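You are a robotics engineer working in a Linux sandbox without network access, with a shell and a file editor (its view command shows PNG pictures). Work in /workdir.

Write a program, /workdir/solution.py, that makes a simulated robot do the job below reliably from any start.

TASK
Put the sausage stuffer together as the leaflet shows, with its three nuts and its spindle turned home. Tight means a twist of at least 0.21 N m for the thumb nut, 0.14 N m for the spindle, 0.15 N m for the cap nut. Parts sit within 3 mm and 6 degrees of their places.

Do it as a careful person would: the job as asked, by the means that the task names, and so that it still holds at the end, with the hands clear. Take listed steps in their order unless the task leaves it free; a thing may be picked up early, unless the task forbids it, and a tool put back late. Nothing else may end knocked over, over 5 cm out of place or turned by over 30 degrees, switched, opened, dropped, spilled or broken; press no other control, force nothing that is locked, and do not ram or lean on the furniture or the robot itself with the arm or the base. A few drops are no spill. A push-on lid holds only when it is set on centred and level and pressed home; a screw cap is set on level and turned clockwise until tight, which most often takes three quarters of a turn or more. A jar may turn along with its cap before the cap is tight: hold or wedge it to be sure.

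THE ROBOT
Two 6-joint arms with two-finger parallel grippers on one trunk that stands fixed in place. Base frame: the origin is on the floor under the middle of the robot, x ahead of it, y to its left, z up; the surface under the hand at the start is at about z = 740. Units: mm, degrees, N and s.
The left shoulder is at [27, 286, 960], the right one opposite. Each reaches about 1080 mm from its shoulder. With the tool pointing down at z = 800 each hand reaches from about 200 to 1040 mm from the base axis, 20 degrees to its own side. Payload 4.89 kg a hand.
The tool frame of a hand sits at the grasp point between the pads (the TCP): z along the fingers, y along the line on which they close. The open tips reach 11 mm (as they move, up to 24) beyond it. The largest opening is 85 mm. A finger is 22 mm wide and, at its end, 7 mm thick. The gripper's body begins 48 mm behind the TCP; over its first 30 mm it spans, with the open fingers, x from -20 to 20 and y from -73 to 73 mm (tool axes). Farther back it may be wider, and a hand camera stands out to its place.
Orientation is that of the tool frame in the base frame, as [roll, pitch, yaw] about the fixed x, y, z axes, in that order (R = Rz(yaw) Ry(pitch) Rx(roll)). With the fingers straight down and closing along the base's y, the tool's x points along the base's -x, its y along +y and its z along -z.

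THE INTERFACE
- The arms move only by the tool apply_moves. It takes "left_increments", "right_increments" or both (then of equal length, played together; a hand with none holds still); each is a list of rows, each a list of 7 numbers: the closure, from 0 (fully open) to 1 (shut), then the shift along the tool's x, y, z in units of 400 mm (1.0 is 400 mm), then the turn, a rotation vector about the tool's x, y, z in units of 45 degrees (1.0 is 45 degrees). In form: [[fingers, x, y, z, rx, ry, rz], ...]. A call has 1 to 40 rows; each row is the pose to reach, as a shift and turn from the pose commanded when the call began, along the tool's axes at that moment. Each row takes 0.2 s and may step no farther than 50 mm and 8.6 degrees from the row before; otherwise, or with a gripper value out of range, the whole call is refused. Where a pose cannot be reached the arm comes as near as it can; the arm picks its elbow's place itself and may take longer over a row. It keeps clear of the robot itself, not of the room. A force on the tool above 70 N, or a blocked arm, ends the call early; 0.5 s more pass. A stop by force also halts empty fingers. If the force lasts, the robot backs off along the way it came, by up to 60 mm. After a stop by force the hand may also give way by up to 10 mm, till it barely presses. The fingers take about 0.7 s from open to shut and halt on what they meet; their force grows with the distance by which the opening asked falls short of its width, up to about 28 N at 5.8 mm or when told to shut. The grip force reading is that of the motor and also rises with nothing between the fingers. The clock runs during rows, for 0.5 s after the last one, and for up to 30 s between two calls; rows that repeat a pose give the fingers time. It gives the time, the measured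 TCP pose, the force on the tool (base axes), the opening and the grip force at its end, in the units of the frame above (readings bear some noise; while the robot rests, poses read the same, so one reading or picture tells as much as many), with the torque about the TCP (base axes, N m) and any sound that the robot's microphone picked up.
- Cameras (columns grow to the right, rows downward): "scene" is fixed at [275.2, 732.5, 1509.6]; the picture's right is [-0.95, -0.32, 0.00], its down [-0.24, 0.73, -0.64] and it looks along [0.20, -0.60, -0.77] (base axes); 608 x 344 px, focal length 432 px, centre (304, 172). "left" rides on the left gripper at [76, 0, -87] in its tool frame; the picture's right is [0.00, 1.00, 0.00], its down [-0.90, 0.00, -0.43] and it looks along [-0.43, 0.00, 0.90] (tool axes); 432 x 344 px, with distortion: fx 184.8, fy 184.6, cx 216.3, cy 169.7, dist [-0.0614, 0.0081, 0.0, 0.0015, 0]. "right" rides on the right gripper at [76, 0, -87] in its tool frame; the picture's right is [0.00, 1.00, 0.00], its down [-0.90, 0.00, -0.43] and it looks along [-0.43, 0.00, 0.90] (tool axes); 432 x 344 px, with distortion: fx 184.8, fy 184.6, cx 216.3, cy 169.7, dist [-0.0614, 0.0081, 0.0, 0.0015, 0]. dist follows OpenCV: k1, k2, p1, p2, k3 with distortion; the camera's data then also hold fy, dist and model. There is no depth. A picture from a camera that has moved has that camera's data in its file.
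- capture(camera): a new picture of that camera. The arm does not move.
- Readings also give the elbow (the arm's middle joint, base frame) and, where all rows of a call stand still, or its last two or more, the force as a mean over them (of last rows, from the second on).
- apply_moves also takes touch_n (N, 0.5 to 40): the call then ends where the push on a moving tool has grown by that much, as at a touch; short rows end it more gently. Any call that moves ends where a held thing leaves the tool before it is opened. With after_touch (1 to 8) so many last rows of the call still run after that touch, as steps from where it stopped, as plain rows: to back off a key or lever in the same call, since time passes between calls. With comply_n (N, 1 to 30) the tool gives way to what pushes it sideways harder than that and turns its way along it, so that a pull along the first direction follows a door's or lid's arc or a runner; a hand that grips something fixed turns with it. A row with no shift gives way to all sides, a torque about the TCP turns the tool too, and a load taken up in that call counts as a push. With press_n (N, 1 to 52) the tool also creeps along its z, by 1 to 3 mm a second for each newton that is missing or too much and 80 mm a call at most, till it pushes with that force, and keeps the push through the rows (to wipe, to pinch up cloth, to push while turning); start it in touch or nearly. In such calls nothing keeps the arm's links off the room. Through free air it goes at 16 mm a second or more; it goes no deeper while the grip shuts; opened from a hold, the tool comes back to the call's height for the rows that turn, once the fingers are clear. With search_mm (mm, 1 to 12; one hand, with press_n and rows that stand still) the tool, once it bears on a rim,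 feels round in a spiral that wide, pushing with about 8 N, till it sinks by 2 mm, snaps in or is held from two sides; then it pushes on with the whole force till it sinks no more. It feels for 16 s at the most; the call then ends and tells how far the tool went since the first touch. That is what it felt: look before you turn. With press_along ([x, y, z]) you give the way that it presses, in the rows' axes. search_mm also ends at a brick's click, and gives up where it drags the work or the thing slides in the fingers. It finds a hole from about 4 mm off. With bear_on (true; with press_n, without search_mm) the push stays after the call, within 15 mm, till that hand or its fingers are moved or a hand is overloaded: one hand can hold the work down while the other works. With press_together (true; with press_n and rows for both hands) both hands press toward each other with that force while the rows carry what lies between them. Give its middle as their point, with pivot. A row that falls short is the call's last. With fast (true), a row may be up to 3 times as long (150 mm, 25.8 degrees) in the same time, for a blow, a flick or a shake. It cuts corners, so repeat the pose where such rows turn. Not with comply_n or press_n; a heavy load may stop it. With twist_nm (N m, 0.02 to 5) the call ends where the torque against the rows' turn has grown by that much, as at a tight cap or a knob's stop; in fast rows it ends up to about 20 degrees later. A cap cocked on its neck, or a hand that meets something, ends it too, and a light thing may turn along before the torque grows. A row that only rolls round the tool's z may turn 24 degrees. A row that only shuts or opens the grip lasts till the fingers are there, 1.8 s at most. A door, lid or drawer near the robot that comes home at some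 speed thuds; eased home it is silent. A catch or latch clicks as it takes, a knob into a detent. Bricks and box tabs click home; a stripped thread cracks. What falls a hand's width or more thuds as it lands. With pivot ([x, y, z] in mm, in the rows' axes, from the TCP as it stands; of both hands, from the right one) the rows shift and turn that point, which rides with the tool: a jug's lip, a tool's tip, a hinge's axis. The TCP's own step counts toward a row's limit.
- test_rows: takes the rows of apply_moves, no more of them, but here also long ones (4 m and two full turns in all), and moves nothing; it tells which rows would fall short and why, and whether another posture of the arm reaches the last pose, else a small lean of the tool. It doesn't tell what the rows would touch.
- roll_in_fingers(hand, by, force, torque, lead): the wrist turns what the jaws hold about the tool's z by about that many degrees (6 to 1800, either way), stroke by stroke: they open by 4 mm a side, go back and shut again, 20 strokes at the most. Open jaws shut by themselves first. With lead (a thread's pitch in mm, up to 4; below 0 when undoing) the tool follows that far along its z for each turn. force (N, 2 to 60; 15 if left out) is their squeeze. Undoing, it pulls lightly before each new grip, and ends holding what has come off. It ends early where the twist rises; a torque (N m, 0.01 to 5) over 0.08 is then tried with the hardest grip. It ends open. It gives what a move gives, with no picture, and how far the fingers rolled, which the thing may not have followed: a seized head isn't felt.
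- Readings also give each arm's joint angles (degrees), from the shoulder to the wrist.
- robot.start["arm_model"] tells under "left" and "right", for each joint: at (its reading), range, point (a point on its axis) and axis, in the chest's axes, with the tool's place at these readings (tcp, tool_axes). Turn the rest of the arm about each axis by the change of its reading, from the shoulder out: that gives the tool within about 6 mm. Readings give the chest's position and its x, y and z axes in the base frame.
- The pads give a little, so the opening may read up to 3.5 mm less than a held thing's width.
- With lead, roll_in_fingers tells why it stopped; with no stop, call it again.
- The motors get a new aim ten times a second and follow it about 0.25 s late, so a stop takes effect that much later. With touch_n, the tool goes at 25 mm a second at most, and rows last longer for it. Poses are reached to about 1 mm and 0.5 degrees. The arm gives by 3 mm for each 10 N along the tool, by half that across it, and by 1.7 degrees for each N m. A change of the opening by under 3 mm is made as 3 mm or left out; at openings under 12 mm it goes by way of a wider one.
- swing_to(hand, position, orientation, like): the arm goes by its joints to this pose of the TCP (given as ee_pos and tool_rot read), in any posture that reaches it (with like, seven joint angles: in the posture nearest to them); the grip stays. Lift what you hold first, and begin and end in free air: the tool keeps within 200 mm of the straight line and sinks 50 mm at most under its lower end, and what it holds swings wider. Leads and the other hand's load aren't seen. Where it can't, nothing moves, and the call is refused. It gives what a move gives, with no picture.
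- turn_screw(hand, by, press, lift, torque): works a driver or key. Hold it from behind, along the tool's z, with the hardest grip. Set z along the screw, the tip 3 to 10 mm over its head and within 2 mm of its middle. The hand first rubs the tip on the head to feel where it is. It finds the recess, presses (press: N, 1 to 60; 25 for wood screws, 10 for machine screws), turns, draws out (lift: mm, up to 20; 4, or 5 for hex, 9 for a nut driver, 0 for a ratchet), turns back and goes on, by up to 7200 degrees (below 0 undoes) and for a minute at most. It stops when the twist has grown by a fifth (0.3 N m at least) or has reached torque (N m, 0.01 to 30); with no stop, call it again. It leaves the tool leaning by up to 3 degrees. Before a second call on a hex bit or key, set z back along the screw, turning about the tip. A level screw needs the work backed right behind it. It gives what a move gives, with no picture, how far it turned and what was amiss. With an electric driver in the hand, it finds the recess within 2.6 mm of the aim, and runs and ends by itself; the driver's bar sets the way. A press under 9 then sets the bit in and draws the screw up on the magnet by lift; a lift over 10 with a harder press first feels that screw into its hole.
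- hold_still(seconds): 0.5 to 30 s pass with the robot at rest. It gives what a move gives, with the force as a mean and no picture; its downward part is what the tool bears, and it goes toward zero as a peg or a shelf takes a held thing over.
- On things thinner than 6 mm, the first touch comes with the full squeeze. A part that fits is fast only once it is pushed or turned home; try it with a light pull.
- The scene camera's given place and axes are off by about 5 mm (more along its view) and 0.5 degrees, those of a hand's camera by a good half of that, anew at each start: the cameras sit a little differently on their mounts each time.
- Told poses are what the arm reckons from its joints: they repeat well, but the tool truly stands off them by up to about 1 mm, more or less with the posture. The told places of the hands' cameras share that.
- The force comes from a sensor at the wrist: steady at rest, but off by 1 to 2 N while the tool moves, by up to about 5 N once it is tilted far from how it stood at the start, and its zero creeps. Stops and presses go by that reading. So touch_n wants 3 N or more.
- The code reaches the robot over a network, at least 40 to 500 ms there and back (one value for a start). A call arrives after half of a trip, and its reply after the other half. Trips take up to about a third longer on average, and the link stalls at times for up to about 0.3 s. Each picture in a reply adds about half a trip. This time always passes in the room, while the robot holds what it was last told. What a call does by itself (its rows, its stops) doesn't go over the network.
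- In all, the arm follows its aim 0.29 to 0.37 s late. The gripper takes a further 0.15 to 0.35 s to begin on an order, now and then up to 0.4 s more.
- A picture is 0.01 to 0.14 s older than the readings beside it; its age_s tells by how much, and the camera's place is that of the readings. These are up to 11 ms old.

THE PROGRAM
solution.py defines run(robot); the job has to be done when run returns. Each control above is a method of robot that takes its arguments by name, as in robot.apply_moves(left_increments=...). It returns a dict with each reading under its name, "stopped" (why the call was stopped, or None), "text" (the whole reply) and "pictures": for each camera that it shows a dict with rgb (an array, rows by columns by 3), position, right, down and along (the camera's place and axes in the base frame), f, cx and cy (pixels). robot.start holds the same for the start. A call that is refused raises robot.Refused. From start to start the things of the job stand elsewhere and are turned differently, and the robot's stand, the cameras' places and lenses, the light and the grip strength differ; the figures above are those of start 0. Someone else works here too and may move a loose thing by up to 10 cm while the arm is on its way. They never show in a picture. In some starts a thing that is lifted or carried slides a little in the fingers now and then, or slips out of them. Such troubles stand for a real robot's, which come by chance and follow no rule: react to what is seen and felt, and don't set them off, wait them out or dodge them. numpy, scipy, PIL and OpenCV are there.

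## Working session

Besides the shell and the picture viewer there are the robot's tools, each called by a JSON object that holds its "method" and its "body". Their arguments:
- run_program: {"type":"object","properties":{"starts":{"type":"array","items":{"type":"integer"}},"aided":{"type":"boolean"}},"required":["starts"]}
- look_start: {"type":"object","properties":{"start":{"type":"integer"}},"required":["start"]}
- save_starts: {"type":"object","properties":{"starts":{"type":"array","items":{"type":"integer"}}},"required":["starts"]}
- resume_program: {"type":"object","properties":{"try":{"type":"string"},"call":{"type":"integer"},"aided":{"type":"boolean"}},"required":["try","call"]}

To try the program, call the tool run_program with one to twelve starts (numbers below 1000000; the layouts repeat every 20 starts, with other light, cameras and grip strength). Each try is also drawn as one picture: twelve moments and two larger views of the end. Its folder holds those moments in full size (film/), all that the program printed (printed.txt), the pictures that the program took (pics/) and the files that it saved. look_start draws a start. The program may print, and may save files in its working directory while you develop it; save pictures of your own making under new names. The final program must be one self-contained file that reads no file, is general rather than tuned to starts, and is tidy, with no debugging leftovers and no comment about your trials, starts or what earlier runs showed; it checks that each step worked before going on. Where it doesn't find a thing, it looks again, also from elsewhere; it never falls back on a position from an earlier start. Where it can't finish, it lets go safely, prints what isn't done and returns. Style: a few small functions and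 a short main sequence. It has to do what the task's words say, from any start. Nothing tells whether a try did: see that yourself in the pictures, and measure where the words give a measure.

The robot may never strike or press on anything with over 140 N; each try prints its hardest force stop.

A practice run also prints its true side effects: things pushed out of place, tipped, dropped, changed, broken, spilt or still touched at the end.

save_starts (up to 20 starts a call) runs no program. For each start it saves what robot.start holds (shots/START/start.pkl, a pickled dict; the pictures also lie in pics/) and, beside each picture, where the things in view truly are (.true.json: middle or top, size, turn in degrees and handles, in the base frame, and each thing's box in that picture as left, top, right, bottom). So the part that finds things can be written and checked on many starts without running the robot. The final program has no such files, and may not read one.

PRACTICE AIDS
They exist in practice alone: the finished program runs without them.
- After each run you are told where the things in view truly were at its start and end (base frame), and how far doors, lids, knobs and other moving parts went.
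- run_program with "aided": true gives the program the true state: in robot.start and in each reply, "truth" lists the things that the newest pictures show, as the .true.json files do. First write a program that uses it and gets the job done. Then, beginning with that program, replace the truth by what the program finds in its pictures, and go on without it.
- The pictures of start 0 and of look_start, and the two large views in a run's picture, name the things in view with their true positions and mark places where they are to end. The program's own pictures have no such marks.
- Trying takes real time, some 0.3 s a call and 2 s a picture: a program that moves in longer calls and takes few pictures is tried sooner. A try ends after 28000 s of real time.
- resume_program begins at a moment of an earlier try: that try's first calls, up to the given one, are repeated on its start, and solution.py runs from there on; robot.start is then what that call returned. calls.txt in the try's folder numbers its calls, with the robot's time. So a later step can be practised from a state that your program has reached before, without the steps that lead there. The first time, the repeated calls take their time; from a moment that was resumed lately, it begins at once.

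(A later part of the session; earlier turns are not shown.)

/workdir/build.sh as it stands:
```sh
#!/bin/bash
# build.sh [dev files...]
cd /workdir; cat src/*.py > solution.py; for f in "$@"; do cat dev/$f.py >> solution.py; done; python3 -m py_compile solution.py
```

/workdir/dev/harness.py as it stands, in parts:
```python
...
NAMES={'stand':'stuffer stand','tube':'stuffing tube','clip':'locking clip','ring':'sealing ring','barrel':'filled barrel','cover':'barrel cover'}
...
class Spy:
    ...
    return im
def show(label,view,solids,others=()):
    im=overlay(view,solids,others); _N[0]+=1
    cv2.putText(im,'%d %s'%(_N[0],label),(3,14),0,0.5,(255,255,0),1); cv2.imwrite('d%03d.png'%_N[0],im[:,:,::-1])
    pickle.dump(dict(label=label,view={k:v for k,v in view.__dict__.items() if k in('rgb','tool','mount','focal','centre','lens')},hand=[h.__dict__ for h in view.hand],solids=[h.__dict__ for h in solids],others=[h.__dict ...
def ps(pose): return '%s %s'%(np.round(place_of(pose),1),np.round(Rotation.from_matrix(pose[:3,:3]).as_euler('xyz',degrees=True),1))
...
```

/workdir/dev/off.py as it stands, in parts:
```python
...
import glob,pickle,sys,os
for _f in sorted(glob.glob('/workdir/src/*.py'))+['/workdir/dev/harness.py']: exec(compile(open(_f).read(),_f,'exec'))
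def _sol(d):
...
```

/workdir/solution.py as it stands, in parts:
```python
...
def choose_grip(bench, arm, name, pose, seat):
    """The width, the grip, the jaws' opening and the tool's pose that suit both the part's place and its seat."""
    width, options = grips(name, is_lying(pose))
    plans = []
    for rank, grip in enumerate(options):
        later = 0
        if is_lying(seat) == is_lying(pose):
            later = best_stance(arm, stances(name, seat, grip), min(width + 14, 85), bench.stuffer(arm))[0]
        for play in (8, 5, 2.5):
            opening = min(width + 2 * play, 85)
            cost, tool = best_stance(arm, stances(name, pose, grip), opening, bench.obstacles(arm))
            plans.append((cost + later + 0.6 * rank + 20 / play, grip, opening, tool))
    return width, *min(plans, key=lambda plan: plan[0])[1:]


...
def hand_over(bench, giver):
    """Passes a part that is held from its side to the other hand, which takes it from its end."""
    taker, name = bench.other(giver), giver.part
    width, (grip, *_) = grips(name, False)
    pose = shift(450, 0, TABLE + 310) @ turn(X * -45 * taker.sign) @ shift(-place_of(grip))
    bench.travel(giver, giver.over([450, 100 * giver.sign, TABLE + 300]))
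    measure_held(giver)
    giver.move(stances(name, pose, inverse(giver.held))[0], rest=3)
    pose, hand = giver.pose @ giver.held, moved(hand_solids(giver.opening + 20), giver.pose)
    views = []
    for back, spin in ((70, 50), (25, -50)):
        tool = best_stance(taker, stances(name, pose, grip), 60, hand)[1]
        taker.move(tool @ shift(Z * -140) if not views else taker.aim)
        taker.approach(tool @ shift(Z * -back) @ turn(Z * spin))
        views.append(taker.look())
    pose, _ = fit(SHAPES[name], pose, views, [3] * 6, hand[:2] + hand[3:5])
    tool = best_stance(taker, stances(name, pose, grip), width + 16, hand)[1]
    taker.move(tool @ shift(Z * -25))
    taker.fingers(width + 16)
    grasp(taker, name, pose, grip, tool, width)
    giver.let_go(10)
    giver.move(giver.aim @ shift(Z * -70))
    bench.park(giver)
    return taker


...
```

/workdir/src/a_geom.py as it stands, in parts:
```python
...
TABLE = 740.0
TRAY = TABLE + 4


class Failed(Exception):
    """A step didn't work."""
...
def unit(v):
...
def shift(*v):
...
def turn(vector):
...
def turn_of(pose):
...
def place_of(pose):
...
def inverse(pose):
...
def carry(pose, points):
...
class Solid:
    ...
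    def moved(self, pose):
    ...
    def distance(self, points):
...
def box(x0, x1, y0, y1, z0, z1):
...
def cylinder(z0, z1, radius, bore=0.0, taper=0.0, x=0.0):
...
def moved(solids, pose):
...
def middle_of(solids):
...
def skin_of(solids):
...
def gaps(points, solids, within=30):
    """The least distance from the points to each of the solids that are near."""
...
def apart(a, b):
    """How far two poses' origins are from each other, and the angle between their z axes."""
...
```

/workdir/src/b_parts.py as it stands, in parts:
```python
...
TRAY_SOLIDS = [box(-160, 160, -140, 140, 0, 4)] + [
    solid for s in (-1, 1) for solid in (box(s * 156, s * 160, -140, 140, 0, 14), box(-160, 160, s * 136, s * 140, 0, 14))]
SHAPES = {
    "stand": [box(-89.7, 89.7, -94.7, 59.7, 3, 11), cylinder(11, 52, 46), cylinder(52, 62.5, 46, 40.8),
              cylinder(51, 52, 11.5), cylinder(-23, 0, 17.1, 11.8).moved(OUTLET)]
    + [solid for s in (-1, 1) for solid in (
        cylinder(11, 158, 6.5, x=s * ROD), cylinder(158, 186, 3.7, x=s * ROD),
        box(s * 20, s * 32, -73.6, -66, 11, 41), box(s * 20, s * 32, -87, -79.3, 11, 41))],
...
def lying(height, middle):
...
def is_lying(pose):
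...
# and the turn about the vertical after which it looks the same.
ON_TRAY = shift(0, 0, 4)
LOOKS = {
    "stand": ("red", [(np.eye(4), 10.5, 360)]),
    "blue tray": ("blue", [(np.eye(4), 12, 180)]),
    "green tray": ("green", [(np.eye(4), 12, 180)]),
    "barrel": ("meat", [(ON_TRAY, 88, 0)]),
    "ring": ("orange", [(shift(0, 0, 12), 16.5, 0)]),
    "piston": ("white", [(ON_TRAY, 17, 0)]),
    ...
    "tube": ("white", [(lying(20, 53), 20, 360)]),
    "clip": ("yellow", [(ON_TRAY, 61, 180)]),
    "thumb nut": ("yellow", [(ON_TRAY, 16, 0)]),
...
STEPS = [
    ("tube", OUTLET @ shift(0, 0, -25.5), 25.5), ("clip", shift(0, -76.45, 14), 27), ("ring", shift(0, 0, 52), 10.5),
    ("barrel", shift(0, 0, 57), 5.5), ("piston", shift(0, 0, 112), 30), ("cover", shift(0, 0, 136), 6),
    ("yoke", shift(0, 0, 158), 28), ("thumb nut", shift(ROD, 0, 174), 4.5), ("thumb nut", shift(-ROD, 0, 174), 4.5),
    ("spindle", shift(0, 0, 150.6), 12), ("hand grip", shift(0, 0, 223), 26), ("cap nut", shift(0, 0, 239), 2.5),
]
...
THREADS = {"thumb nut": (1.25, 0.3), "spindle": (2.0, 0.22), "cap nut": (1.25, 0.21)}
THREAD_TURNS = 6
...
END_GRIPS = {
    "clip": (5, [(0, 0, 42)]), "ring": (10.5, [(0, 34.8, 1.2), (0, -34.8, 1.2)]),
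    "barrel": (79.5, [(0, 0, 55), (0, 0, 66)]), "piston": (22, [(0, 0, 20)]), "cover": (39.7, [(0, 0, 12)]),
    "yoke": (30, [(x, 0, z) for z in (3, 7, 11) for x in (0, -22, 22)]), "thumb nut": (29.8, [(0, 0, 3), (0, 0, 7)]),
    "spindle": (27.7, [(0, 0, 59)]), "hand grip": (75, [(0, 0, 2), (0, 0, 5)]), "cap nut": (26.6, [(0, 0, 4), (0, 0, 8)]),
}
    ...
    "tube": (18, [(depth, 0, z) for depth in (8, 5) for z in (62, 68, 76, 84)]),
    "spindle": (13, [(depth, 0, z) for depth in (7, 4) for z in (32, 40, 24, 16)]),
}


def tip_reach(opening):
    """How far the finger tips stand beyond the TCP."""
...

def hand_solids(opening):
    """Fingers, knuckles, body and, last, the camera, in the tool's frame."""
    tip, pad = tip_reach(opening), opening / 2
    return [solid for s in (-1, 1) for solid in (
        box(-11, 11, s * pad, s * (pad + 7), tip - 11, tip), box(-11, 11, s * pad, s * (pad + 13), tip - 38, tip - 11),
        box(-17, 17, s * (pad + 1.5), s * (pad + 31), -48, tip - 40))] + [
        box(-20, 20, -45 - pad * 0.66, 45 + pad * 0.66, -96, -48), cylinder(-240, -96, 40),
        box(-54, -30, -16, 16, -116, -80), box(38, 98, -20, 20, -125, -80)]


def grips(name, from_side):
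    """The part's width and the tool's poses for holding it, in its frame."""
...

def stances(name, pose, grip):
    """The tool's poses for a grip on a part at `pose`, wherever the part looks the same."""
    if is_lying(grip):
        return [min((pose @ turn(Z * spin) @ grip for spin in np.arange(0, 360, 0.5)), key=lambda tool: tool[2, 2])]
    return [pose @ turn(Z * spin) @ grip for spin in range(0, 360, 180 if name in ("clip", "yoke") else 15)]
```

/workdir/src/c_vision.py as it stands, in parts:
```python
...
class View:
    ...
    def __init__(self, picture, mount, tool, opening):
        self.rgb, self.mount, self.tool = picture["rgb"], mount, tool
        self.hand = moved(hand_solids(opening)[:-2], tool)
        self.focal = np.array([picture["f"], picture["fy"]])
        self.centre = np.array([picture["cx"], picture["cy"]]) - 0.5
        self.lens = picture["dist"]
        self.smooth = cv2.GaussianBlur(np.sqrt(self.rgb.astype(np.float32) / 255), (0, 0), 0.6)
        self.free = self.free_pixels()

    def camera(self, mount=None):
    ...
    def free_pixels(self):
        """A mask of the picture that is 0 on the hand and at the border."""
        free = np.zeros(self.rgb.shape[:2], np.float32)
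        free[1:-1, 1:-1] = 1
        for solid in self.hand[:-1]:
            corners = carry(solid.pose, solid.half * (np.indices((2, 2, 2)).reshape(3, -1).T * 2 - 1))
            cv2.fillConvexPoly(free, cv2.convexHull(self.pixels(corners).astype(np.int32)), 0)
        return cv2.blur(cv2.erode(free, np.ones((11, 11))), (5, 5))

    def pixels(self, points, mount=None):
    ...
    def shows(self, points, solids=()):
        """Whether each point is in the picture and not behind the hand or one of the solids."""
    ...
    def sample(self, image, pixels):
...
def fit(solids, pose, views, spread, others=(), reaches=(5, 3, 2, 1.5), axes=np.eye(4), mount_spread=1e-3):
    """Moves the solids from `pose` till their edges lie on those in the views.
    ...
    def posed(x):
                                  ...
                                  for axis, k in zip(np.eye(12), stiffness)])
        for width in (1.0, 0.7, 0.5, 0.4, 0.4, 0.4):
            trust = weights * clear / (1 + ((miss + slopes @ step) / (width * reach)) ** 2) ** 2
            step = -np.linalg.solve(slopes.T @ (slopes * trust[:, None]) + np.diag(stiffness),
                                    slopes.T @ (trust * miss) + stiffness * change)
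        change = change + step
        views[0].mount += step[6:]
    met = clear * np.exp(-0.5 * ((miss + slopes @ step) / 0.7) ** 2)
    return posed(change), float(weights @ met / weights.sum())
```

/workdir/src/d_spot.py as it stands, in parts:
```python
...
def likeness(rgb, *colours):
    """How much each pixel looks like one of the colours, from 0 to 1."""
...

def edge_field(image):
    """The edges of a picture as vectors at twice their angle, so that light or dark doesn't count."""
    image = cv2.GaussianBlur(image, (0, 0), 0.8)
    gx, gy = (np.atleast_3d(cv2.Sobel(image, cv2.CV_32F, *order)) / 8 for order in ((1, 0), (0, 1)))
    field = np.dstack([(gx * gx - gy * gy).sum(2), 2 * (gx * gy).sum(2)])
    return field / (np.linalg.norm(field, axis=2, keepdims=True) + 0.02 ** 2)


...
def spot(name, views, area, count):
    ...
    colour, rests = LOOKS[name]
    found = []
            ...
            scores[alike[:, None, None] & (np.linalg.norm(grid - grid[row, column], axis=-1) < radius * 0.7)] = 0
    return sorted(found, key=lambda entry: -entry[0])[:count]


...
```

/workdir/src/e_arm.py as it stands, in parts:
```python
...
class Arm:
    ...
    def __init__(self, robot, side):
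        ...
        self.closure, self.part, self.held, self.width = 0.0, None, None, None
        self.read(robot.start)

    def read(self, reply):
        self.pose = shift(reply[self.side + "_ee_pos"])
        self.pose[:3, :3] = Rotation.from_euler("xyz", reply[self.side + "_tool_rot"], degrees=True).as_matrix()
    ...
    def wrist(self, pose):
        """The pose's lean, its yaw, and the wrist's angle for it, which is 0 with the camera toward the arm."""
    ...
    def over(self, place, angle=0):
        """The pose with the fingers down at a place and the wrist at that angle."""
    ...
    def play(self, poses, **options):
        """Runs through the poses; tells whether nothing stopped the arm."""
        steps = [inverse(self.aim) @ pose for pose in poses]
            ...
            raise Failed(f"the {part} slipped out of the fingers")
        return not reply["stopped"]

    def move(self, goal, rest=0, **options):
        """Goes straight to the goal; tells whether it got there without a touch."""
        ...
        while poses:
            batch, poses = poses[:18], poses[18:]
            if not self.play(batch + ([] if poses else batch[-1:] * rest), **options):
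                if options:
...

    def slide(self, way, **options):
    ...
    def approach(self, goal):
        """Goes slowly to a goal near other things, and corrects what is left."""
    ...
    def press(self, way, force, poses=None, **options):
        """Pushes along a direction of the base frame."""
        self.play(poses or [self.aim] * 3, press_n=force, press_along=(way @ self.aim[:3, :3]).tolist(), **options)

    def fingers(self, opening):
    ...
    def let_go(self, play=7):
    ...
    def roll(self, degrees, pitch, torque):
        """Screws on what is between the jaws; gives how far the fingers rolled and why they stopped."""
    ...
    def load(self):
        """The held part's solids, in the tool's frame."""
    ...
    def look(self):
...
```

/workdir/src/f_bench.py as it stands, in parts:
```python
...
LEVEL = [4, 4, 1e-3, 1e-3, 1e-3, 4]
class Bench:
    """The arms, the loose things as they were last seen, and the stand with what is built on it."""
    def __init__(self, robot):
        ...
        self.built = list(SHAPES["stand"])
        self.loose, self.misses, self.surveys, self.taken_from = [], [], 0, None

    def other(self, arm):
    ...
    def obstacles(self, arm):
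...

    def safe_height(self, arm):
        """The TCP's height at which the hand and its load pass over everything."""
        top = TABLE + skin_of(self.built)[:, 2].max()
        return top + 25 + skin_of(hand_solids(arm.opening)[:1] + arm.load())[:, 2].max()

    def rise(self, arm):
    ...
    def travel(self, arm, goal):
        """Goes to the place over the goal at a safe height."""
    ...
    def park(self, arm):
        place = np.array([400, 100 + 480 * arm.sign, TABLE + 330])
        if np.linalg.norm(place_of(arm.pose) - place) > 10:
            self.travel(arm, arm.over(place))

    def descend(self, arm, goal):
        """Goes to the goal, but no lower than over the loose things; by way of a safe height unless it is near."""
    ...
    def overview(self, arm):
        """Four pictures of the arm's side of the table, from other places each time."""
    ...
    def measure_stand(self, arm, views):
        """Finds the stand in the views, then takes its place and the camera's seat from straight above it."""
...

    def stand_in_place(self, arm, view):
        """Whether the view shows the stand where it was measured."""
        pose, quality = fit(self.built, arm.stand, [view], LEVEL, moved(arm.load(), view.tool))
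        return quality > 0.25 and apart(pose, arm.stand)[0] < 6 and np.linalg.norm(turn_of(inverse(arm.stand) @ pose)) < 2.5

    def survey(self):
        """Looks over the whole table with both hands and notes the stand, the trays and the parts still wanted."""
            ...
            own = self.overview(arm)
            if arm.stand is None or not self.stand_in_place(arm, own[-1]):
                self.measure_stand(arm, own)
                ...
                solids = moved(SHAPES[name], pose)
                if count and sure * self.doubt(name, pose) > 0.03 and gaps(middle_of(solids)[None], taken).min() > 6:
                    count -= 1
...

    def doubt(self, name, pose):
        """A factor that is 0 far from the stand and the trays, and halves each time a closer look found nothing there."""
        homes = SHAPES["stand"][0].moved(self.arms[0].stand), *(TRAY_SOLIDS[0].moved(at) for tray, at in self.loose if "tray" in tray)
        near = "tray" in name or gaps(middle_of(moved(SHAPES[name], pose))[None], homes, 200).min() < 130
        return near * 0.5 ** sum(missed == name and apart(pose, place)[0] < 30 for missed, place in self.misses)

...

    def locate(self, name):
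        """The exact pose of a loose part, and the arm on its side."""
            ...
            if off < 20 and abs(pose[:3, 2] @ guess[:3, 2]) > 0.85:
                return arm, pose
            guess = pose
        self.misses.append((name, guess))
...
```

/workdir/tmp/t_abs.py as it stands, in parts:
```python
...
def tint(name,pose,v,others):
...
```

```bash
cd /workdir && cp -r src tmp/src_019 && python3 - <<'E'
def edit(p,pairs):
    s=open(p).read()
    for a,b in pairs:
        assert s.count(a)==1,(p,a,s.count(a))
        s=s.replace(a,b)
    open(p,'w').write(s)
edit('src/a_geom.py',[("TRAY = TABLE + 4\n","")])
edit('src/b_parts.py',[
('"ring": ("orange", [(shift(0, 0, 12), 16.5, 0)]),','"ring": ("orange", [(ON_RAILS, 16.5, 0), (ON_TRAY, 8.5, 0)]),'),
('ON_TRAY = shift(0, 0, 4)','ON_TRAY, ON_RAILS = shift(0, 0, 4), shift(0, 0, 12)'),
('"clip": ("yellow", [(ON_TRAY, 61, 180)]),','"clip": ("yellow", [(ON_TRAY, 61, 180), (lying(6.5, 29) @ turn(Z * 90), 8.5, 360)]),'),
('"ring": (10.5, [(0, 34.8, 1.2), (0, -34.8, 1.2)]),','"ring": (11, [(0, y, z) for z in (-4.5, 0.8) for y in (35, -35)]),'),
('''    "spindle": (13, [(depth, 0, z) for depth in (7, 4) for z in (32, 40, 24, 16)]),
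''','''    "spindle": (13, [(depth, 0, z) for depth in (7, 4) for z in (32, 40, 24, 16)]),
    "clip": (51, [(1.7, 0, 26)]),
'''),
('''def hand_solids(opening):
    """Fingers, knuckles, body and, last, the camera, in the tool's frame."""
    tip, pad = tip_reach(opening), opening / 2
    return [solid for s in (-1, 1) for solid in (
        box(-11, 11, s * pad, s * (pad + 7), tip - 11, tip), box(-11, 11, s * pad, s * (pad + 13), tip - 38, tip - 11),
        box(-17, 17, s * (pad + 1.5), s * (pad + 31), -48, tip - 40))] + [
        box(-20, 20, -45 - pad * 0.66, 45 + pad * 0.66, -96, -48), cylinder(-240, -96, 40),
        box(-54, -30, -16, 16, -116, -80), box(38, 98, -20, 20, -125, -80)]
''','''def finger_solids(opening):
    """Tips, fingers and knuckles, in the tool's frame."""
    tip, pad = tip_reach(opening), opening / 2
    return [solid for s in (-1, 1) for solid in (
        box(-11, 11, s * pad, s * (pad + 7), tip - 11, tip), box(-11, 11, s * pad, s * (pad + 13), tip - 38, tip - 11),
        box(-17, 17, s * (pad + 1.5), s * (pad + 31), -48, tip - 40))]


def hand_solids(opening):
    """The fingers with their links, the gripper's body, the wrist and the camera, in the tool's frame."""
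    links, body = 50 + opening * 0.3, 64 + opening * 0.12
    return finger_solids(opening) + [
        box(-20, 20, -links, links, -62, -46), box(-20, 20, -body, body, -96, -62), cylinder(-240, -96, 40),
        box(-54, -30, -16, 16, -116, -80), box(38, 98, -20, 20, -125, -80)]
'''),
('''def stances(name, pose, grip):''','''def dipped(name, grip):
    """The grip as it is at the seat: a finger on the ring stops at the cup's rim, so its far side is dipped in."""
    if name != "ring":
        return grip
    return shift(Z * 9) @ turn(unit(np.cross(place_of(grip), Z)) * 9) @ grip


def stances(name, pose, grip):'''),
])
edit('src/c_vision.py',[
("self.hand = moved(hand_solids(opening)[:-2], tool)","self.hand = moved([*finger_solids(opening), box(-20, 20, -60, 60, -96, -52)], tool)"),
("for solid in self.hand[:-1]:","for solid in self.hand:"),
('''    return posed(change), float(weights @ met / weights.sum())
''','''    return posed(change), float(weights @ met / weights.sum())


def best_fit(solids, starts, views, spread, others=(), axes=np.eye(4)):
    """Fits from several starts; a pose has to fit the better the farther it is from the first of them."""
    fits = [fit(solids, start, views, spread, others, axes=axes) for start in starts]
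    return max(fits, key=lambda entry: entry[1] - np.dot(apart(entry[0], starts[0]), [0.005, 0.008]))
'''),
])
edit('src/d_spot.py',[
("    return sorted(found, key=lambda entry: -entry[0])[:count]\n","    return found\n"),
('''def edge_field(image):''','''def tint(name, pose, view, others):
    """How much the picture has the thing's colour where the thing should be."""
    solids = moved(SHAPES[name], pose)
    points = skin_of(solids)
    points = points[view.shows(points + unit(place_of(view.camera()) - points) * 5, [*solids, *others])]
    return view.sample(likeness(view.rgb, LOOKS[name][0]), view.pixels(points)[None]).mean() if len(points) else 0.0


def edge_field(image):'''),
])
edit('src/e_arm.py',[
('''        self.read(robot.start)

''','''        self.read(robot.start)
        self.parked = self.vacated = self.over([400, 100 + 480 * self.sign, TABLE + 330])

'''),
('''        self.play(poses or [self.aim] * 3, press_n=force, press_along=(way @ self.aim[:3, :3]).tolist(), **options)
''','''        return self.play(poses or [self.aim] * 3, press_n=force, press_along=(way @ self.aim[:3, :3]).tolist(), **options)
'''),
('''"""Runs through the poses; tells whether nothing stopped the arm."""''','''"""Runs through the poses; gives what stopped the arm, if anything did."""'''),
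('''        return not reply["stopped"]
''','''        return reply["stopped"] or ""
'''),
("            if not self.play(batch + ([] if poses else batch[-1:] * rest), **options):","            if self.play(batch + ([] if poses else batch[-1:] * rest), **options):"),
])
edit('src/f_bench.py',[
('''        self.loose, self.misses, self.surveys, self.taken_from = [], [], 0, None
''','''        self.loose, self.misses, self.surveys, self.top = [], [], 0, 0
'''),
('''    def safe_height(self, arm):
        """The TCP's height at which the hand and its load pass over everything."""
        top = TABLE + skin_of(self.built)[:, 2].max()
        return top + 25 + skin_of(hand_solids(arm.opening)[:1] + arm.load())[:, 2].max()
''','''    def floors(self):
        """The stand's plate and the trays' bottoms."""
        return [self.stuffer(self.arms[0])[0], *(SHAPES[name][0].moved(pose) for name, pose in self.loose if "tray" in name)]

    def safe_height(self, arm):
        """The TCP's height at which the hand and its load pass over everything."""
        return TABLE + self.top + 25 + skin_of(finger_solids(arm.opening) + arm.load())[:, 2].max()
'''),
('''        place = np.array([400, 100 + 480 * arm.sign, TABLE + 330])
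        if np.linalg.norm(place_of(arm.pose) - place) > 10:
            self.travel(arm, arm.over(place))
''','''        if apart(arm.pose, arm.parked)[0] > 10:
            self.travel(arm, arm.parked)
'''),
('''    def stand_in_place(self, arm, view):
        """Whether the view shows the stand where it was measured."""
        pose, quality = fit(self.built, arm.stand, [view], LEVEL, moved(arm.load(), view.tool))
        return quality > 0.25 and apart(pose, arm.stand)[0] < 6 and np.linalg.norm(turn_of(inverse(arm.stand) @ pose)) < 2.5
''','''    def stand_in_place(self, arm, view, within):
        """Whether the view shows the stand where it was measured, within so many mm and degrees."""
        pose, quality = fit(self.built, arm.stand, [view], LEVEL, moved(arm.load(), view.tool))
        change = inverse(arm.stand) @ pose
        return quality > 0.35 and np.linalg.norm([place_of(change), turn_of(change)]) < within
'''),
("not self.stand_in_place(arm, own[-1]):","not self.stand_in_place(arm, own[-1], 4):"),
('''        homes = SHAPES["stand"][0].moved(self.arms[0].stand), *(TRAY_SOLIDS[0].moved(at) for tray, at in self.loose if "tray" in tray)
        near = "tray" in name or gaps(middle_of(moved(SHAPES[name], pose))[None], homes, 200).min() < 130
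''','''        near = "tray" in name or gaps(middle_of(moved(SHAPES[name], pose))[None], self.floors(), 200).min() < 130
'''),
("gaps(middle_of(solids)[None], taken).min() > 6:","gaps(middle_of(solids)[None], taken).min() > 4:"),
('''    def locate(self, name):''','''    def settle(self, name, pose, views):
        """Sets the pose down on what is under it, which tells the height better than pictures do, and fits the rest anew."""
        skin = carry(pose, skin_of(SHAPES[name]))
        foot = skin[skin[:, 2] < skin[:, 2].min() + 1].mean(0) - Z if is_lying(pose) else place_of(pose)
        levels = [floor.pose[2, 3] + floor.half[2] for floor in self.floors() if floor.distance(np.append(foot[:2], floor.pose[2, 3])) < 0]
        levels = (levels or [TABLE]) + [TABLE + ON_RAILS[2, 3]] * (name == "ring")
        drop = min(np.array(levels) - foot[2], key=abs)
        if name == "tube" or abs(drop) > 9:
            return pose
        tilt = 2 if is_lying(pose) and name != "clip" else 1e-3
        return fit(SHAPES[name], shift(Z * drop) @ pose, views, [3, 3, 1e-3, tilt, tilt, 3])[0]

    def locate(self, name):'''),
("                return arm, pose\n","                return arm, self.settle(name, pose, views)\n"),
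])
E
cat > src/g_steps.py <<'E'
# ---------------------------------------------------------------- taking a part

def best_stance(arm, poses, opening, things):
    """The tool pose that keeps the hand clearest of the things and the wrist nearest its middle, with its cost."""
    hand = skin_of(hand_solids(opening))

    def cost(pose):
        gap, angle = gaps(carry(pose, hand), things), abs(arm.wrist(pose)[2])
        return (np.maximum(8 - gap, 0) ** 2).sum() / 8 + 30 * (gap < 0.5).sum() + (angle / 120) ** 2 + 5 * max(angle - 160, 0)

    return min(((cost(pose), pose) for pose in poses), key=lambda entry: entry[0])


def seat_stance(bench, arm, name, seat, grip, width):
    return best_stance(arm, stances(name, arm.stand @ seat, dipped(name, grip)), min(width + 14, 85), bench.stuffer(arm))


def choose_grip(bench, arm, name, pose, seat):
    """The part's width, and the jaws' opening and tool's pose that suit both its place and its seat."""
    width, options = grips(name, is_lying(pose))
    plans = []
    for liking, grip in options:
        later = seat_stance(bench, arm, name, seat, grip, width)[0] if is_lying(seat) == is_lying(pose) else 0
        for play in (8, 5, 2.5):
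            opening = min(width + 2 * play, 85)
            cost, tool = best_stance(arm, stances(name, pose, grip), opening, bench.obstacles(arm))
            plans.append((cost + later - liking + 20 / play, opening, tool))
    return width, *min(plans, key=lambda plan: plan[0])[1:]


def grasp(arm, name, pose, tool, width):
    """Goes round the part, sees that it is still there, and shuts the fingers on it."""
    arm.approach(tool)
    seen, quality = fit(SHAPES[name], pose, [arm.look()], [2, 2, 0.5, 0.3, 0.3, 2], axes=tool)
    if quality < 0.25 or apart(seen, pose)[0] > 3.5:
        raise Failed(f"the {name} has been moved")
    missed = place_of(inverse(arm.pose) @ tool) * [1, 0, 1]
    arm.fingers(width - 9)
    if abs(arm.opening - width) > 2.2:
        arm.let_go()
        raise Failed(f"the fingers didn't get the {name}")
    arm.part, arm.held, arm.width = name, shift(missed) @ inverse(tool) @ pose, arm.opening


def measure_held(arm):
    """Looks whether the held part has slid or swung between the pads, and notes where it is now.

    The clip is edge-on to the camera, so only touch can tell that for it.
    """
    view = arm.look()
    if arm.part != "clip":
        pads = shift(Z * (tip_reach(arm.width) - 6))
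        slides = (0, 0, 0), (6, 0, 0), (-6, 0, 0), (0, 6, 0), (5, 5, 0), (-5, 5, 0), (0, 0, 11), (0, 0, -11)
        starts = [arm.pose @ pads @ shift(x, 0, z) @ turn(Y * swung) @ inverse(pads) @ arm.held for x, z, swung in slides]
        pose, quality = best_fit(SHAPES[arm.part], starts, [view], [3, 0.3, 3, 0.3, 3, 0.3], axes=arm.pose)
        off, angle = apart(pose, starts[0])
        if quality > 0.35 and (off > 2.2 or angle > 3):
            arm.held = inverse(arm.pose) @ pose
    return view


def hand_over(bench, giver):
    """Passes a part that is held from its side to the other hand, which takes it from its end."""
    taker, name = bench.other(giver), giver.part
    width, ((_, grip), *_) = grips(name, False)
    pose = shift(450, 0, TABLE + 310) @ turn(X * -45 * taker.sign) @ shift(-place_of(grip))
    bench.travel(giver, giver.over([450, 100 * giver.sign, TABLE + 300]))
    measure_held(giver)
    giver.move(stances(name, pose, inverse(giver.held))[0], rest=3)
    pose = giver.pose @ giver.held
    tool = best_stance(taker, stances(name, pose, grip), 60, moved(hand_solids(giver.opening + 20), giver.pose))[1]
    taker.move(tool @ shift(Z * -140))
    views = []
    for back, spin in ((70, 50), (30, -50)):
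        taker.approach(tool @ shift(Z * -back) @ turn(Z * spin))
        views.append(taker.look())
    starts = [pose @ shift(Z * along) for along in (0, -6, 6)]
    seen, _ = best_fit(SHAPES[name], starts, views, [3] * 6, moved(finger_solids(giver.opening), giver.pose))
    tool = min(stances(name, seen, grip), key=lambda stance: np.linalg.norm(turn_of(inverse(tool) @ stance)))
    taker.move(tool @ shift(Z * -30))
    taker.fingers(width + 16)
    grasp(taker, name, seen, tool, width)
    giver.let_go(10)
    giver.move(giver.aim @ shift(Z * -70))
    bench.park(giver)
    return taker


def pick_up(bench, arm, name, pose, seat):
    """Takes a part from where it lies so that it can go to its seat; gives the arm that holds it."""
    width, opening, tool = choose_grip(bench, arm, name, pose, seat)
    bench.descend(arm, tool)
    arm.fingers(opening)
    grasp(arm, name, pose, tool, width)
    if apart(pose, arm.stand @ seat)[0] < 35:
        arm.slide((arm.stand @ seat)[:3, 2] * 40)
    else:
        arm.vacated = tool
    bench.rise(arm)
    return hand_over(bench, arm) if is_lying(pose) and not is_lying(seat) else arm


def clear_hands(bench):
    """Draws the empty hands back, and sets what a hand holds down at the place that it last vacated."""
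    for arm in sorted(bench.arms, key=lambda arm: bool(arm.part)):
        if arm.part:
            bench.travel(arm, arm.vacated)
            arm.slide(Z * (TABLE - arm.aim[2, 3]), touch_n=4)
            arm.let_go()
        if apart(arm.pose, arm.parked)[0] > 10:
            arm.move(arm.aim @ shift(Z * -50))
            bench.park(arm)


# ---------------------------------------------------------------- putting it on

def line_up(bench, arm, seat, depth, aside):
    """Brings the held part to just before the way into its seat; gives the tool's pose for the seated part.

    `aside` shifts that pose the way in which the part can slide between the pads.
    """
    def plan():
        goal = seat_stance(bench, arm, arm.part, seat, inverse(arm.held), arm.width)[1]
        out = (arm.stand @ seat)[:3, 2]
        goal = shift(np.cross(goal[:3, 1], out) * aside) @ goal
        return goal, shift(out * (depth + 12)) @ goal

    bench.travel(arm, plan()[1])
    if not bench.stand_in_place(arm, measure_held(arm), 2.5):
        bench.measure_stand(arm, bench.overview(arm))
    for _ in range(4):
        held, (goal, before) = arm.held, plan()
        if np.linalg.norm(turn_of(inverse(arm.aim) @ goal)) > 12 or np.linalg.norm((before - arm.aim)[:2, 3]) > 15:
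            bench.travel(arm, before)
        arm.approach(before)
        measure_held(arm)
        if arm.held is held:
            return goal
    raise Failed(f"the {arm.part} keeps sliding in the fingers")


def push_in(arm, goal, way, search):
    """Pushes the held part toward the goal, feeling round if it meets a rim; tells whether it went in."""
    def short():
        return (place_of(goal) - place_of(arm.pose)) @ way

    arm.slide(way * (short() + 8), touch_n=5)
    if search and short() > 2:
        if "sank" not in arm.press(way, 9, search_mm=search) and short() > 2:
            return False
        arm.slide(way * (short() + 8), touch_n=5)
    return short() < 9


def lay_in_ring(arm, goal):
    """Drops the ring into the cup, and sweeps in what may have stayed on the rim."""
    inward = unit((place_of(goal @ arm.held) - place_of(goal)) * [1, 1, 0])
    arm.move(shift(Z * -4) @ goal, touch_n=4)
    arm.slide(Z * 1.5)
    arm.let_go()
    arm.slide(inward * 8, touch_n=4)


def catch_thread(arm):
    """Gives the held part its first third of a turn; tells whether it then withstands a light pull."""
    axis = arm.pose @ arm.held
    arm.press(-Z, 4, [axis @ turn(Z * -angle) @ inverse(axis) @ arm.aim for angle in range(8, 121, 8)])
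    return not arm.slide(Z * 5, touch_n=4)


def tighten(arm, name, seat, left):
    """Screws a part down to its seat till the twist is reached; `left` is about how many degrees that takes."""
    pitch, torque = THREADS[name]
    grip = grips(name, False)[1][0][1]
    while left > -900:
        arm.move(arm.over(carry(seat, place_of(grip)) + Z * pitch * max(left, 0) / 360), rest=2)
        rolled, stopped = arm.roll(1800, pitch, torque)
        left -= max(rolled, 200)
        if stopped and "torque asked" in stopped and left < 600:
            return
    raise Failed(f"the {name} doesn't get tight")


def put_on(bench, arm, seat, depth):
    """Puts the held part into its seat, screws it home if it has a thread, and lets go of it."""
    name, threaded = arm.part, arm.part in THREADS
    start = seat @ shift(Z * THREADS[name][0] * THREAD_TURNS) if threaded else seat
    for aside, search in ((0, 0 if threaded else 3), (0, 4), (5, 4), (-5, 4)):
        goal = line_up(bench, arm, start, depth, aside)
        way = -(arm.stand @ seat)[:3, 2]
        if name == "ring":
            return lay_in_ring(arm, goal)
        if push_in(arm, goal, way, search):
            if not threaded:
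                arm.press(way, 10)
                return arm.let_go()
            if catch_thread(arm):
                arm.let_go()
                return tighten(arm, name, arm.stand @ seat, THREAD_TURNS * 360 - 120)
        arm.slide(-way * (depth + 12))
    raise Failed(f"the {name} doesn't go into its seat")


def is_seated(pose, seat):
    off, tilt = apart(pose, seat)
    return off < 3.5 and tilt < 5


def find_at_seat(bench, arm, name, seat, just_put):
    """The part's pose if it is seen in or just before its seat, else None; looks from one side after another."""
    def seen():
        return quality > 0.3 if just_put else quality > 0.42 and max(tint(name, pose, view, stuffer) for view in views) > 0.09

    stuffer, spread = bench.stuffer(arm), [2, 2, 3, 3, 3, 1]
    if just_put:
        arm.move(shift(Z * 60) @ arm.aim, rest=3)
    skin = carry(seat, skin_of(SHAPES[name]))
    place = np.append(skin.mean(0)[:2], skin[:, 2].max() + 70)
    views = [arm.look() if just_put else bench.view(arm, place, 0)]
    for angle in (-100, 100, None):
        pose, quality = fit(SHAPES[name], seat, views, spread, stuffer, axes=seat)
        if seen() and is_seated(pose, seat):
            return pose
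        if angle:
            views.append(bench.view(arm, place, angle))
    starts = [seat @ shift(Z * out) for out in range(0, 31, 6)]
    pose, quality = best_fit(SHAPES[name], starts, views, [5, 5, 4, 8, 8, 3], stuffer, seat)
    return pose if seen() else None


def recover(bench, name, seat):
    """After a mishap, looks whether the part is at its seat, and screws it home if it is on its thread."""
    clear_hands(bench)
    bench.survey()
    arm = bench.arms[0]
    seat = arm.stand @ seat
    pose = find_at_seat(bench, arm, name, seat, False)
    if pose is not None and name in THREADS and np.linalg.norm((pose - seat)[:2, 3]) < 4:
        arm.fingers(END_GRIPS[name][0] + 14)
        tighten(arm, name, seat, max(pose[2, 3] - seat[2, 3], 0) / THREADS[name][0] * 360)
        pose = find_at_seat(bench, arm, name, seat, True)
    return arm, pose


def assemble(bench, name, seat, depth):
    """One step of the leaflet; after a mishap it goes on from wherever the part is then."""
    bench.top = skin_of(bench.built + moved(SHAPES[name], seat @ shift(Z * 12)))[:, 2].max()
    for attempt in range(6):
        try:
            if not bench.surveys:
                bench.survey()
            arm, pose = recover(bench, name, seat) if attempt else (None, None)
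            if pose is None or not is_seated(pose, arm.stand @ seat):
                arm, pose = bench.locate(name) if pose is None else (arm, pose)
                arm = pick_up(bench, arm, name, pose, seat)
                put_on(bench, arm, seat, depth)
                pose = find_at_seat(bench, arm, name, arm.stand @ seat, True)
            if pose is not None and is_seated(pose, arm.stand @ seat):
                bench.built += moved(SHAPES[name], seat)
                return bench.wanted.remove(name)
            print(f"the {name} isn't in its seat")
        except Failed as mishap:
            print(mishap)
    raise Failed(f"the {name} can't be put on")


def run(robot):
    bench = Bench(robot)
    try:
        for name, seat, depth in STEPS:
            assemble(bench, name, seat, depth)
        print("The sausage stuffer is put together.")
    except (Failed, robot.Refused) as reason:
        print(f"Stopped: {reason}. Not put on: {', '.join(bench.wanted)}.")
    try:
        clear_hands(bench)
    except (Failed, robot.Refused) as reason:
        print(f"The hands may not be clear: {reason}.")
E
grep -n "END_GRIPS = " -A 14 src/b_parts.py
```

```text
81:END_GRIPS = {
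82-    "clip": (5, [(0, 0, 42)]), "ring": (11, [(0, y, z) for z in (-4.5, 0.8) for y in (35, -35)]),
83-    "barrel": (79.5, [(0, 0, 55), (0, 0, 66)]), "piston": (22, [(0, 0, 20)]), "cover": (39.7, [(0, 0, 12)]),
84-    "yoke": (30, [(x, 0, z) for z in (3, 7, 11) for x in (0, -22, 22)]), "thumb nut": (29.8, [(0, 0, 3), (0, 0, 7)]),
85-    "spindle": (27.7, [(0, 0, 59)]), "hand grip": (75, [(0, 0, 2), (0, 0, 5)]), "cap nut": (26.6, [(0, 0, 4), (0, 0, 8)]),
86-}
87-SIDE_GRIPS = {
88-    "tube": (18, [(depth, 0, z) for depth in (8, 5) for z in (62, 68, 76, 84)]),
89-    "spindle": (13, [(depth, 0, z) for depth in (7, 4) for z in (32, 40, 24, 16)]),
90-    "clip": (51, [(1.7, 0, 26)]),
91-}
92-
93-
94-def tip_reach(opening):
95-    """How far the finger tips stand beyond the TCP."""
```

```bash
cd /workdir && cat > tmp/ed.py <<'E'
def edit(p,pairs):
    s=open('/workdir/'+p).read()
    for a,b in pairs:
        assert s.count(a)==1,(p,a,s.count(a))
        s=s.replace(a,b)
    open('/workdir/'+p,'w').write(s)
E
python3 - <<'E'
exec(open('/workdir/tmp/ed.py').read())
edit('src/g_steps.py',[
("    for liking, grip in options:\n","    for rank, grip in enumerate(options):\n        depth = place_of(grip) @ grip[:3, 2]\n"),
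("plans.append((cost + later - liking + 20 / play, opening, tool))","plans.append((cost + later + 0.6 * rank - 2 * depth + 20 / play, opening, tool))"),
("width, ((_, grip), *_) = grips(name, False)","width, (grip, *_) = grips(name, False)"),
("grips(name, False)[1][0][1]","grips(name, False)[1][0]"),
("arm.move(shift(Z * -4) @ goal, touch_n=4)","arm.move(shift(Z * -15) @ goal, touch_n=4)"),
])
edit('src/b_parts.py',[
("shift(Z * 9) @ turn(unit","shift(Z * 17) @ turn(unit"),
('("ring", shift(0, 0, 52), 10.5)','("ring", shift(0, 0, 52), 0)'),
('''"""The grip as it is at the seat: a finger on the ring stops at the cup's rim, so its far side is dipped in."""''','''"""The grip as it is at the seat. A finger on the ring stops at the cup's rim, so its far side is dipped in first."""'''),
])
edit('dev/harness.py',[
("def show(label,view,solids,others=()):","def show(label,view,solids,others=(),pose=None):"),
("pickle.dump(dict(label=label,","pickle.dump(dict(label=label,pose=pose,"),
])
E
cat > dev/log.py <<'E'

# ======== development hooks
TN={**NAMES,'blue tray':'barrel tray','green tray':'spindle tray'}
CEN={'stand':[0,-17.5,93],'tube':[0,0,53.3],'spindle':[0,0,49],'clip':[0,0,29],'ring':[0,0,2.5],'barrel':[0,0,42.5],'piston':[0,0,19],'cover':[0,0,11],'yoke':[0,0,8],'thumb nut':[0,0,6.5],'hand grip':[0,0,8],'cap nut':[0,0,8.5]}
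_SPY=[None]; _B=[None]
def err(name,pose):
    tr=_TRUTH.get(TN.get(name,name))
    if not tr or pose is None: return ''
    c=carry(pose,np.array(CEN.get(name,[0,0,12]),float)); t=min(tr,key=lambda t:np.linalg.norm(c-t['centre']))
    return 'err%s tilt%s'%(np.round(c-t['centre'],1),t['tilt'])
def nameof(solids): return next((n for n,s in SHAPES.items() if s is solids),'stand')
def log(*a): print('[%d %.0fs]'%(_SPY[0].n,_SPY[0].t),*a)
_fit=fit; _LAST=[]
def fit(solids,pose,views,spread,*a,**k):
    p,q=_fit(solids,pose,views,spread,*a,**k); who=sys._getframe(1).f_code.co_name; n=nameof(solids)
    if who in('recognise','<listcomp>','best_fit') or (who=='measure_stand' and 'mount_spread' not in k): return p,q
    d=inverse(pose)@p
    log('  fit',who,n,'q%.2f'%q,'d',np.round(place_of(p)-place_of(pose),1),np.round(turn_of(d),1),err(n,p),len(views))
    show('%s %s %.2f'%(who,n,q),views[-1],moved(solids,p),a[0] if a else (),p); return p,q
_bf=best_fit
def best_fit(solids,starts,views,spread,*a,**k):
    p,q=_bf(solids,starts,views,spread,*a,**k); who=sys._getframe(1).f_code.co_name; n=nameof(solids); t=views[-1].tool
    log('  '+('held' if who=='measure_held' else 'best '+who),n,'q%.2f'%q,np.round((place_of(p)-place_of(starts[0]))@t[:3,:3],1),np.round(turn_of(inverse(t)@p@inverse(starts[0])@t),1),err(n,p),'(was %s)'%err(n,starts[0]).split(' tilt')[0][3:])
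    show('%s %s %.2f'%('held' if who=='measure_held' else who,n,q),views[-1],moved(solids,p),a[0] if a else (),p); return p,q
_rec=recognise
def recognise(name,views,area,*a,**k):
    F=_rec(name,views,area,*a,**k)
    if len(views)<4:
        log('  recognise',name,' | '.join('%.2f %s %s %s'%(s,np.round(place_of(p)),np.round(p[:3,2],2),err(name,p)) for s,p in F[:2]))
        for v in views: show('rec %s %.2f'%(name,F[0][0]),v,moved(SHAPES[name],F[0][1]),(),F[0][1])
    return F
_sv=Bench.survey
def _survey(self):
    _sv(self); log('survey',[a.mount for a in self.arms]); print('     '+'; '.join('%s %s'%(n,err(n,p) or np.round(place_of(p))) for n,p in self.loose))
Bench.survey=_survey
_cg=choose_grip
def choose_grip(bench,arm,name,pose,seat):
    r=_cg(bench,arm,name,pose,seat); w,o,t=r
    log('  grip',name,np.round(place_of(inverse(pose)@t@shift(Z*tip_reach(w))),1),'open',o,'angle %.0f'%arm.wrist(t)[2],'gaps',np.sort(gaps(carry(t,skin_of(hand_solids(o))),bench.obstacles(arm)))[:3].round(1)); return r
_pi=push_in
def push_in(arm,goal,way,search):
    r=_pi(arm,goal,way,search); log('  push_in',r,'left',np.round(place_of(goal)-place_of(arm.pose),1),'angle %.0f'%arm.wrist(goal)[2],'gap',gaps(carry(goal,skin_of(hand_solids(min(85,arm.width+14)))),_B[0].stuffer(arm)).min().round(1)); return r
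_as=assemble
def assemble(bench,name,seat,depth):
    _B[0]=bench; k=len(STEPS)-len(bench.wanted)
    pickle.dump(dict(arms=[{a:b for a,b in arm.__dict__.items() if a!='robot'} for arm in bench.arms],k=k,loose=bench.loose,misses=bench.misses,surveys=bench.surveys),open('state%d.pkl'%k,'wb'))
    log('STEP',k,name); _as(bench,name,seat,depth)
    log('DONE',name,err(name,bench.arms[0].stand@seat))
_run=run
def restore(robot,folder,k):
    _SPY[0]=robot=Spy(robot); bench=Bench(robot); st=pickle.load(open(glob.glob('/workdir/runs/%s/state%d.pkl'%(folder,k))[0],'rb'))
    for arm,d in zip(bench.arms,st['arms']): arm.__dict__.update(d); arm.read(robot.start)
    bench.loose,bench.misses,bench.surveys=st['loose'],st['misses'],st['surveys']
    for name,seat,_ in STEPS[:k]: bench.built+=moved(SHAPES[name],seat); bench.wanted.remove(name)
    bench.top=skin_of(bench.built)[:,2].max()
    _B[0]=bench; return robot,bench
def run(robot):
    _SPY[0]=Spy(robot)
    try: _run(_SPY[0])
    except Exception:
        import traceback; print('CRASH',traceback.format_exc())
    print('-'*3000)
_gr=grasp
def grasp(arm,name,*a):
    try: _gr(arm,name,*a)
    finally: log('  width',name,arm.opening)
E
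cat > dev/t1.py <<'E'

def run(robot):
    robot,bench=restore(robot,'019_start2',2)
    arm=bench.arms[0]; seat=arm.stand@STEPS[1][1]
    try:
        arm.fingers(0)
        arm.approach(shift(place_of(seat)+Z*(58+24.5+8)-place_of(arm.aim))@arm.aim)
        arm.slide(-Z*15,touch_n=4)
        for f in (15,30,48):
            arm.press(-Z,f); arm.look(); log(f,arm.pose[:3,3],arm.force,_TRUTH['locking clip'])
        arm.slide(Z*60); arm.fingers(85); arm.look(); log(_TRUTH['locking clip'])
        for name,seat,depth in STEPS[2:4]: assemble(bench,name,seat,depth)
    except Exception:
        import traceback; print('CRASH',traceback.format_exc())
E
./build.sh harness log t1
```

```text
(no output)
```

{"method": "resume_program", "body": {"try": "019_start2", "call": 145, "aided": true}}

```text
start 2: the program ran to its end; ended at 413 s after 12 calls; force stops 0; side effects: none; picture: runs/020_start2/film.png
truly, at the start (base frame, mm): stuffer stand middle [436.0, 59.0, 833.0], turned 24.0 degrees; sealing ring middle [345.0, 385.0, 754.0], turned -90.0 degrees; filled barrel middle [500.0, 385.0, 786.0], turned -90.0 degrees; piston middle [323.0, -153.0, 763.0], turned -87.0 degrees; barrel cover middle [513.0, -144.0, 755.0], turned -87.0 degrees; yoke middle [472.0, -307.0, 752.0], turned 4.0 degrees; hand grip middle [416.0, -144.0, 752.0], turned -87.0 degrees; stuffing tube middle [495.0, 239.0, 757.0], turned -148.0 degrees; locking clip middle [345.0, 260.0, 773.0], turned -90.0 degrees; thumb nut middle [319.0, -249.0, 750.0], turned -87.0 degrees; thumb nut middle [344.0, -345.0, 750.0], turned 168.0 degrees; spindle middle [412.0, -255.0, 756.0], turned -100.0 degrees; cap nut middle [567.0, -226.0, 752.0], turned 138.0 degrees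; sausage stuffer leaflet middle [723.0, 6.0, 873.0], turned -86.0 degrees; salt shaker middle [700.0, -720.0, 898.0], turned -90.0 degrees; spindle tray middle [422.0, -218.0, 753.0], turned -87.0 degrees
truly, at the end (base frame, mm): stuffer stand middle [436.0, 59.0, 833.0], turned 24.0 degrees; sealing ring middle [345.0, 385.0, 754.0], turned -90.0 degrees; filled barrel middle [500.0, 385.0, 786.0], turned -90.0 degrees; piston middle [323.0, -153.0, 763.0], turned -87.0 degrees; barrel cover middle [513.0, -144.0, 755.0], turned -87.0 degrees; yoke middle [472.0, -307.0, 752.0], turned 4.0 degrees; hand grip middle [416.0, -144.0, 752.0], turned -87.0 degrees; stuffing tube middle [467.0, -12.0, 771.0], turned 25.0 degrees; locking clip middle [461.0, 5.0, 783.0], turned 24.0 degrees; thumb nut middle [319.0, -249.0, 750.0], turned -87.0 degrees; thumb nut middle [344.0, -345.0, 750.0], turned 168.0 degrees; spindle middle [412.0, -255.0, 756.0], turned -100.0 degrees; cap nut middle [567.0, -226.0, 752.0], turned 138.0 degrees; sausage stuffer leaflet middle [723.0, 6.0, 873.0], turned -86.0 degrees; spindle tray middle [422.0, -218.0, 753.0], turned -87.0 degrees; barrel tray middle [430.0, 325.0, 752.0], turned -90.0 degrees
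    #5 apply left {'touch_n': 4} p=[459.9, 4.8, 835.8] f=[0.3, 0.2, 1.1] t=[-0.02, 0.03, 0.01] w=0.0 :: stopped in row 1 (left hand): touch
    #6 apply left {'press_n': 15} p=[460.2, 4.1, 835.6] f=[-1.9, -0.5, 14.5] t=[-0.1, 0.13, 0.0] w=0.0 :: 
[7 406s] 15 [460.2   4.1 835.6] [-1.9 -0.5 14.5] [{'name': 'locking clip', 'centre': [461.0, 4.0, 783.0], 'size': [51.0, 5.0, 58.0], 'yaw': 24.0, 'tilt': 2, 'foot_top_z': [754.0, 812.0]}]
    #8 apply left {'press_n': 30} p=[460.7, 3.8, 835.3] f=[-3.7, 1.2, 28.8] t=[-0.12, 0.2, 0.0] w=0.0 :: 
[9 408s] 30 [460.7   3.8 835.3] [-3.7  1.2 28.8] [{'name': 'locking clip', 'centre': [461.0, 5.0, 783.0], 'size': [51.0, 5.0, 58.0], 'yaw': 24.0, 'tilt': 3, 'foot_top_z': [754.0, 812.0]}]
    #10 apply left {'press_n': 48} p=[460.8, 3.5, 835.3] f=[-8.2, 5.2, 47.9] t=[-0.06, 0.34, 0.0] w=0.0 :: 
[11 411s] 48 [460.8   3.5 835.3] [-8.2  5.2 47.9] [{'name': 'locking clip', 'centre': [461.0, 4.0, 783.0], 'size': [51.0, 5.0, 58.0], 'yaw': 24.0, 'tilt': 3, 'foot_top_z': [754.0, 812.0]}]
CRASH Traceback (most recent call last):
  File "solution.py", line 1202, in run
    arm.slide(Z*60); arm.fingers(85); arm.look(); log(_TRUTH['locking clip'])
    ~~~~~~~~~^^^^^^
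  File "solution.py", line 602, in slide
    return self.move(shift(way) @ self.aim, **options)
           ~~~~~~~~~^^^^^^^^^^^^^^^^^^^^^^^^^^^^^^^^^^
  File "solution.py", line 596, in move
    raise Failed(f"the {self.side} arm doesn't reach its aim")
<run_path>.Failed: the left arm doesn't reach its aim
```

```bash
cd /workdir && cat > dev/t1.py <<'E'

def run(robot):
    robot,bench=restore(robot,'019_start2',2)
    try:
        for name,seat,depth in STEPS[2:4]: assemble(bench,name,seat,depth)
    except Exception:
        import traceback; print('CRASH',traceback.format_exc())
E
./build.sh harness log t1
```

```text
(no output)
```

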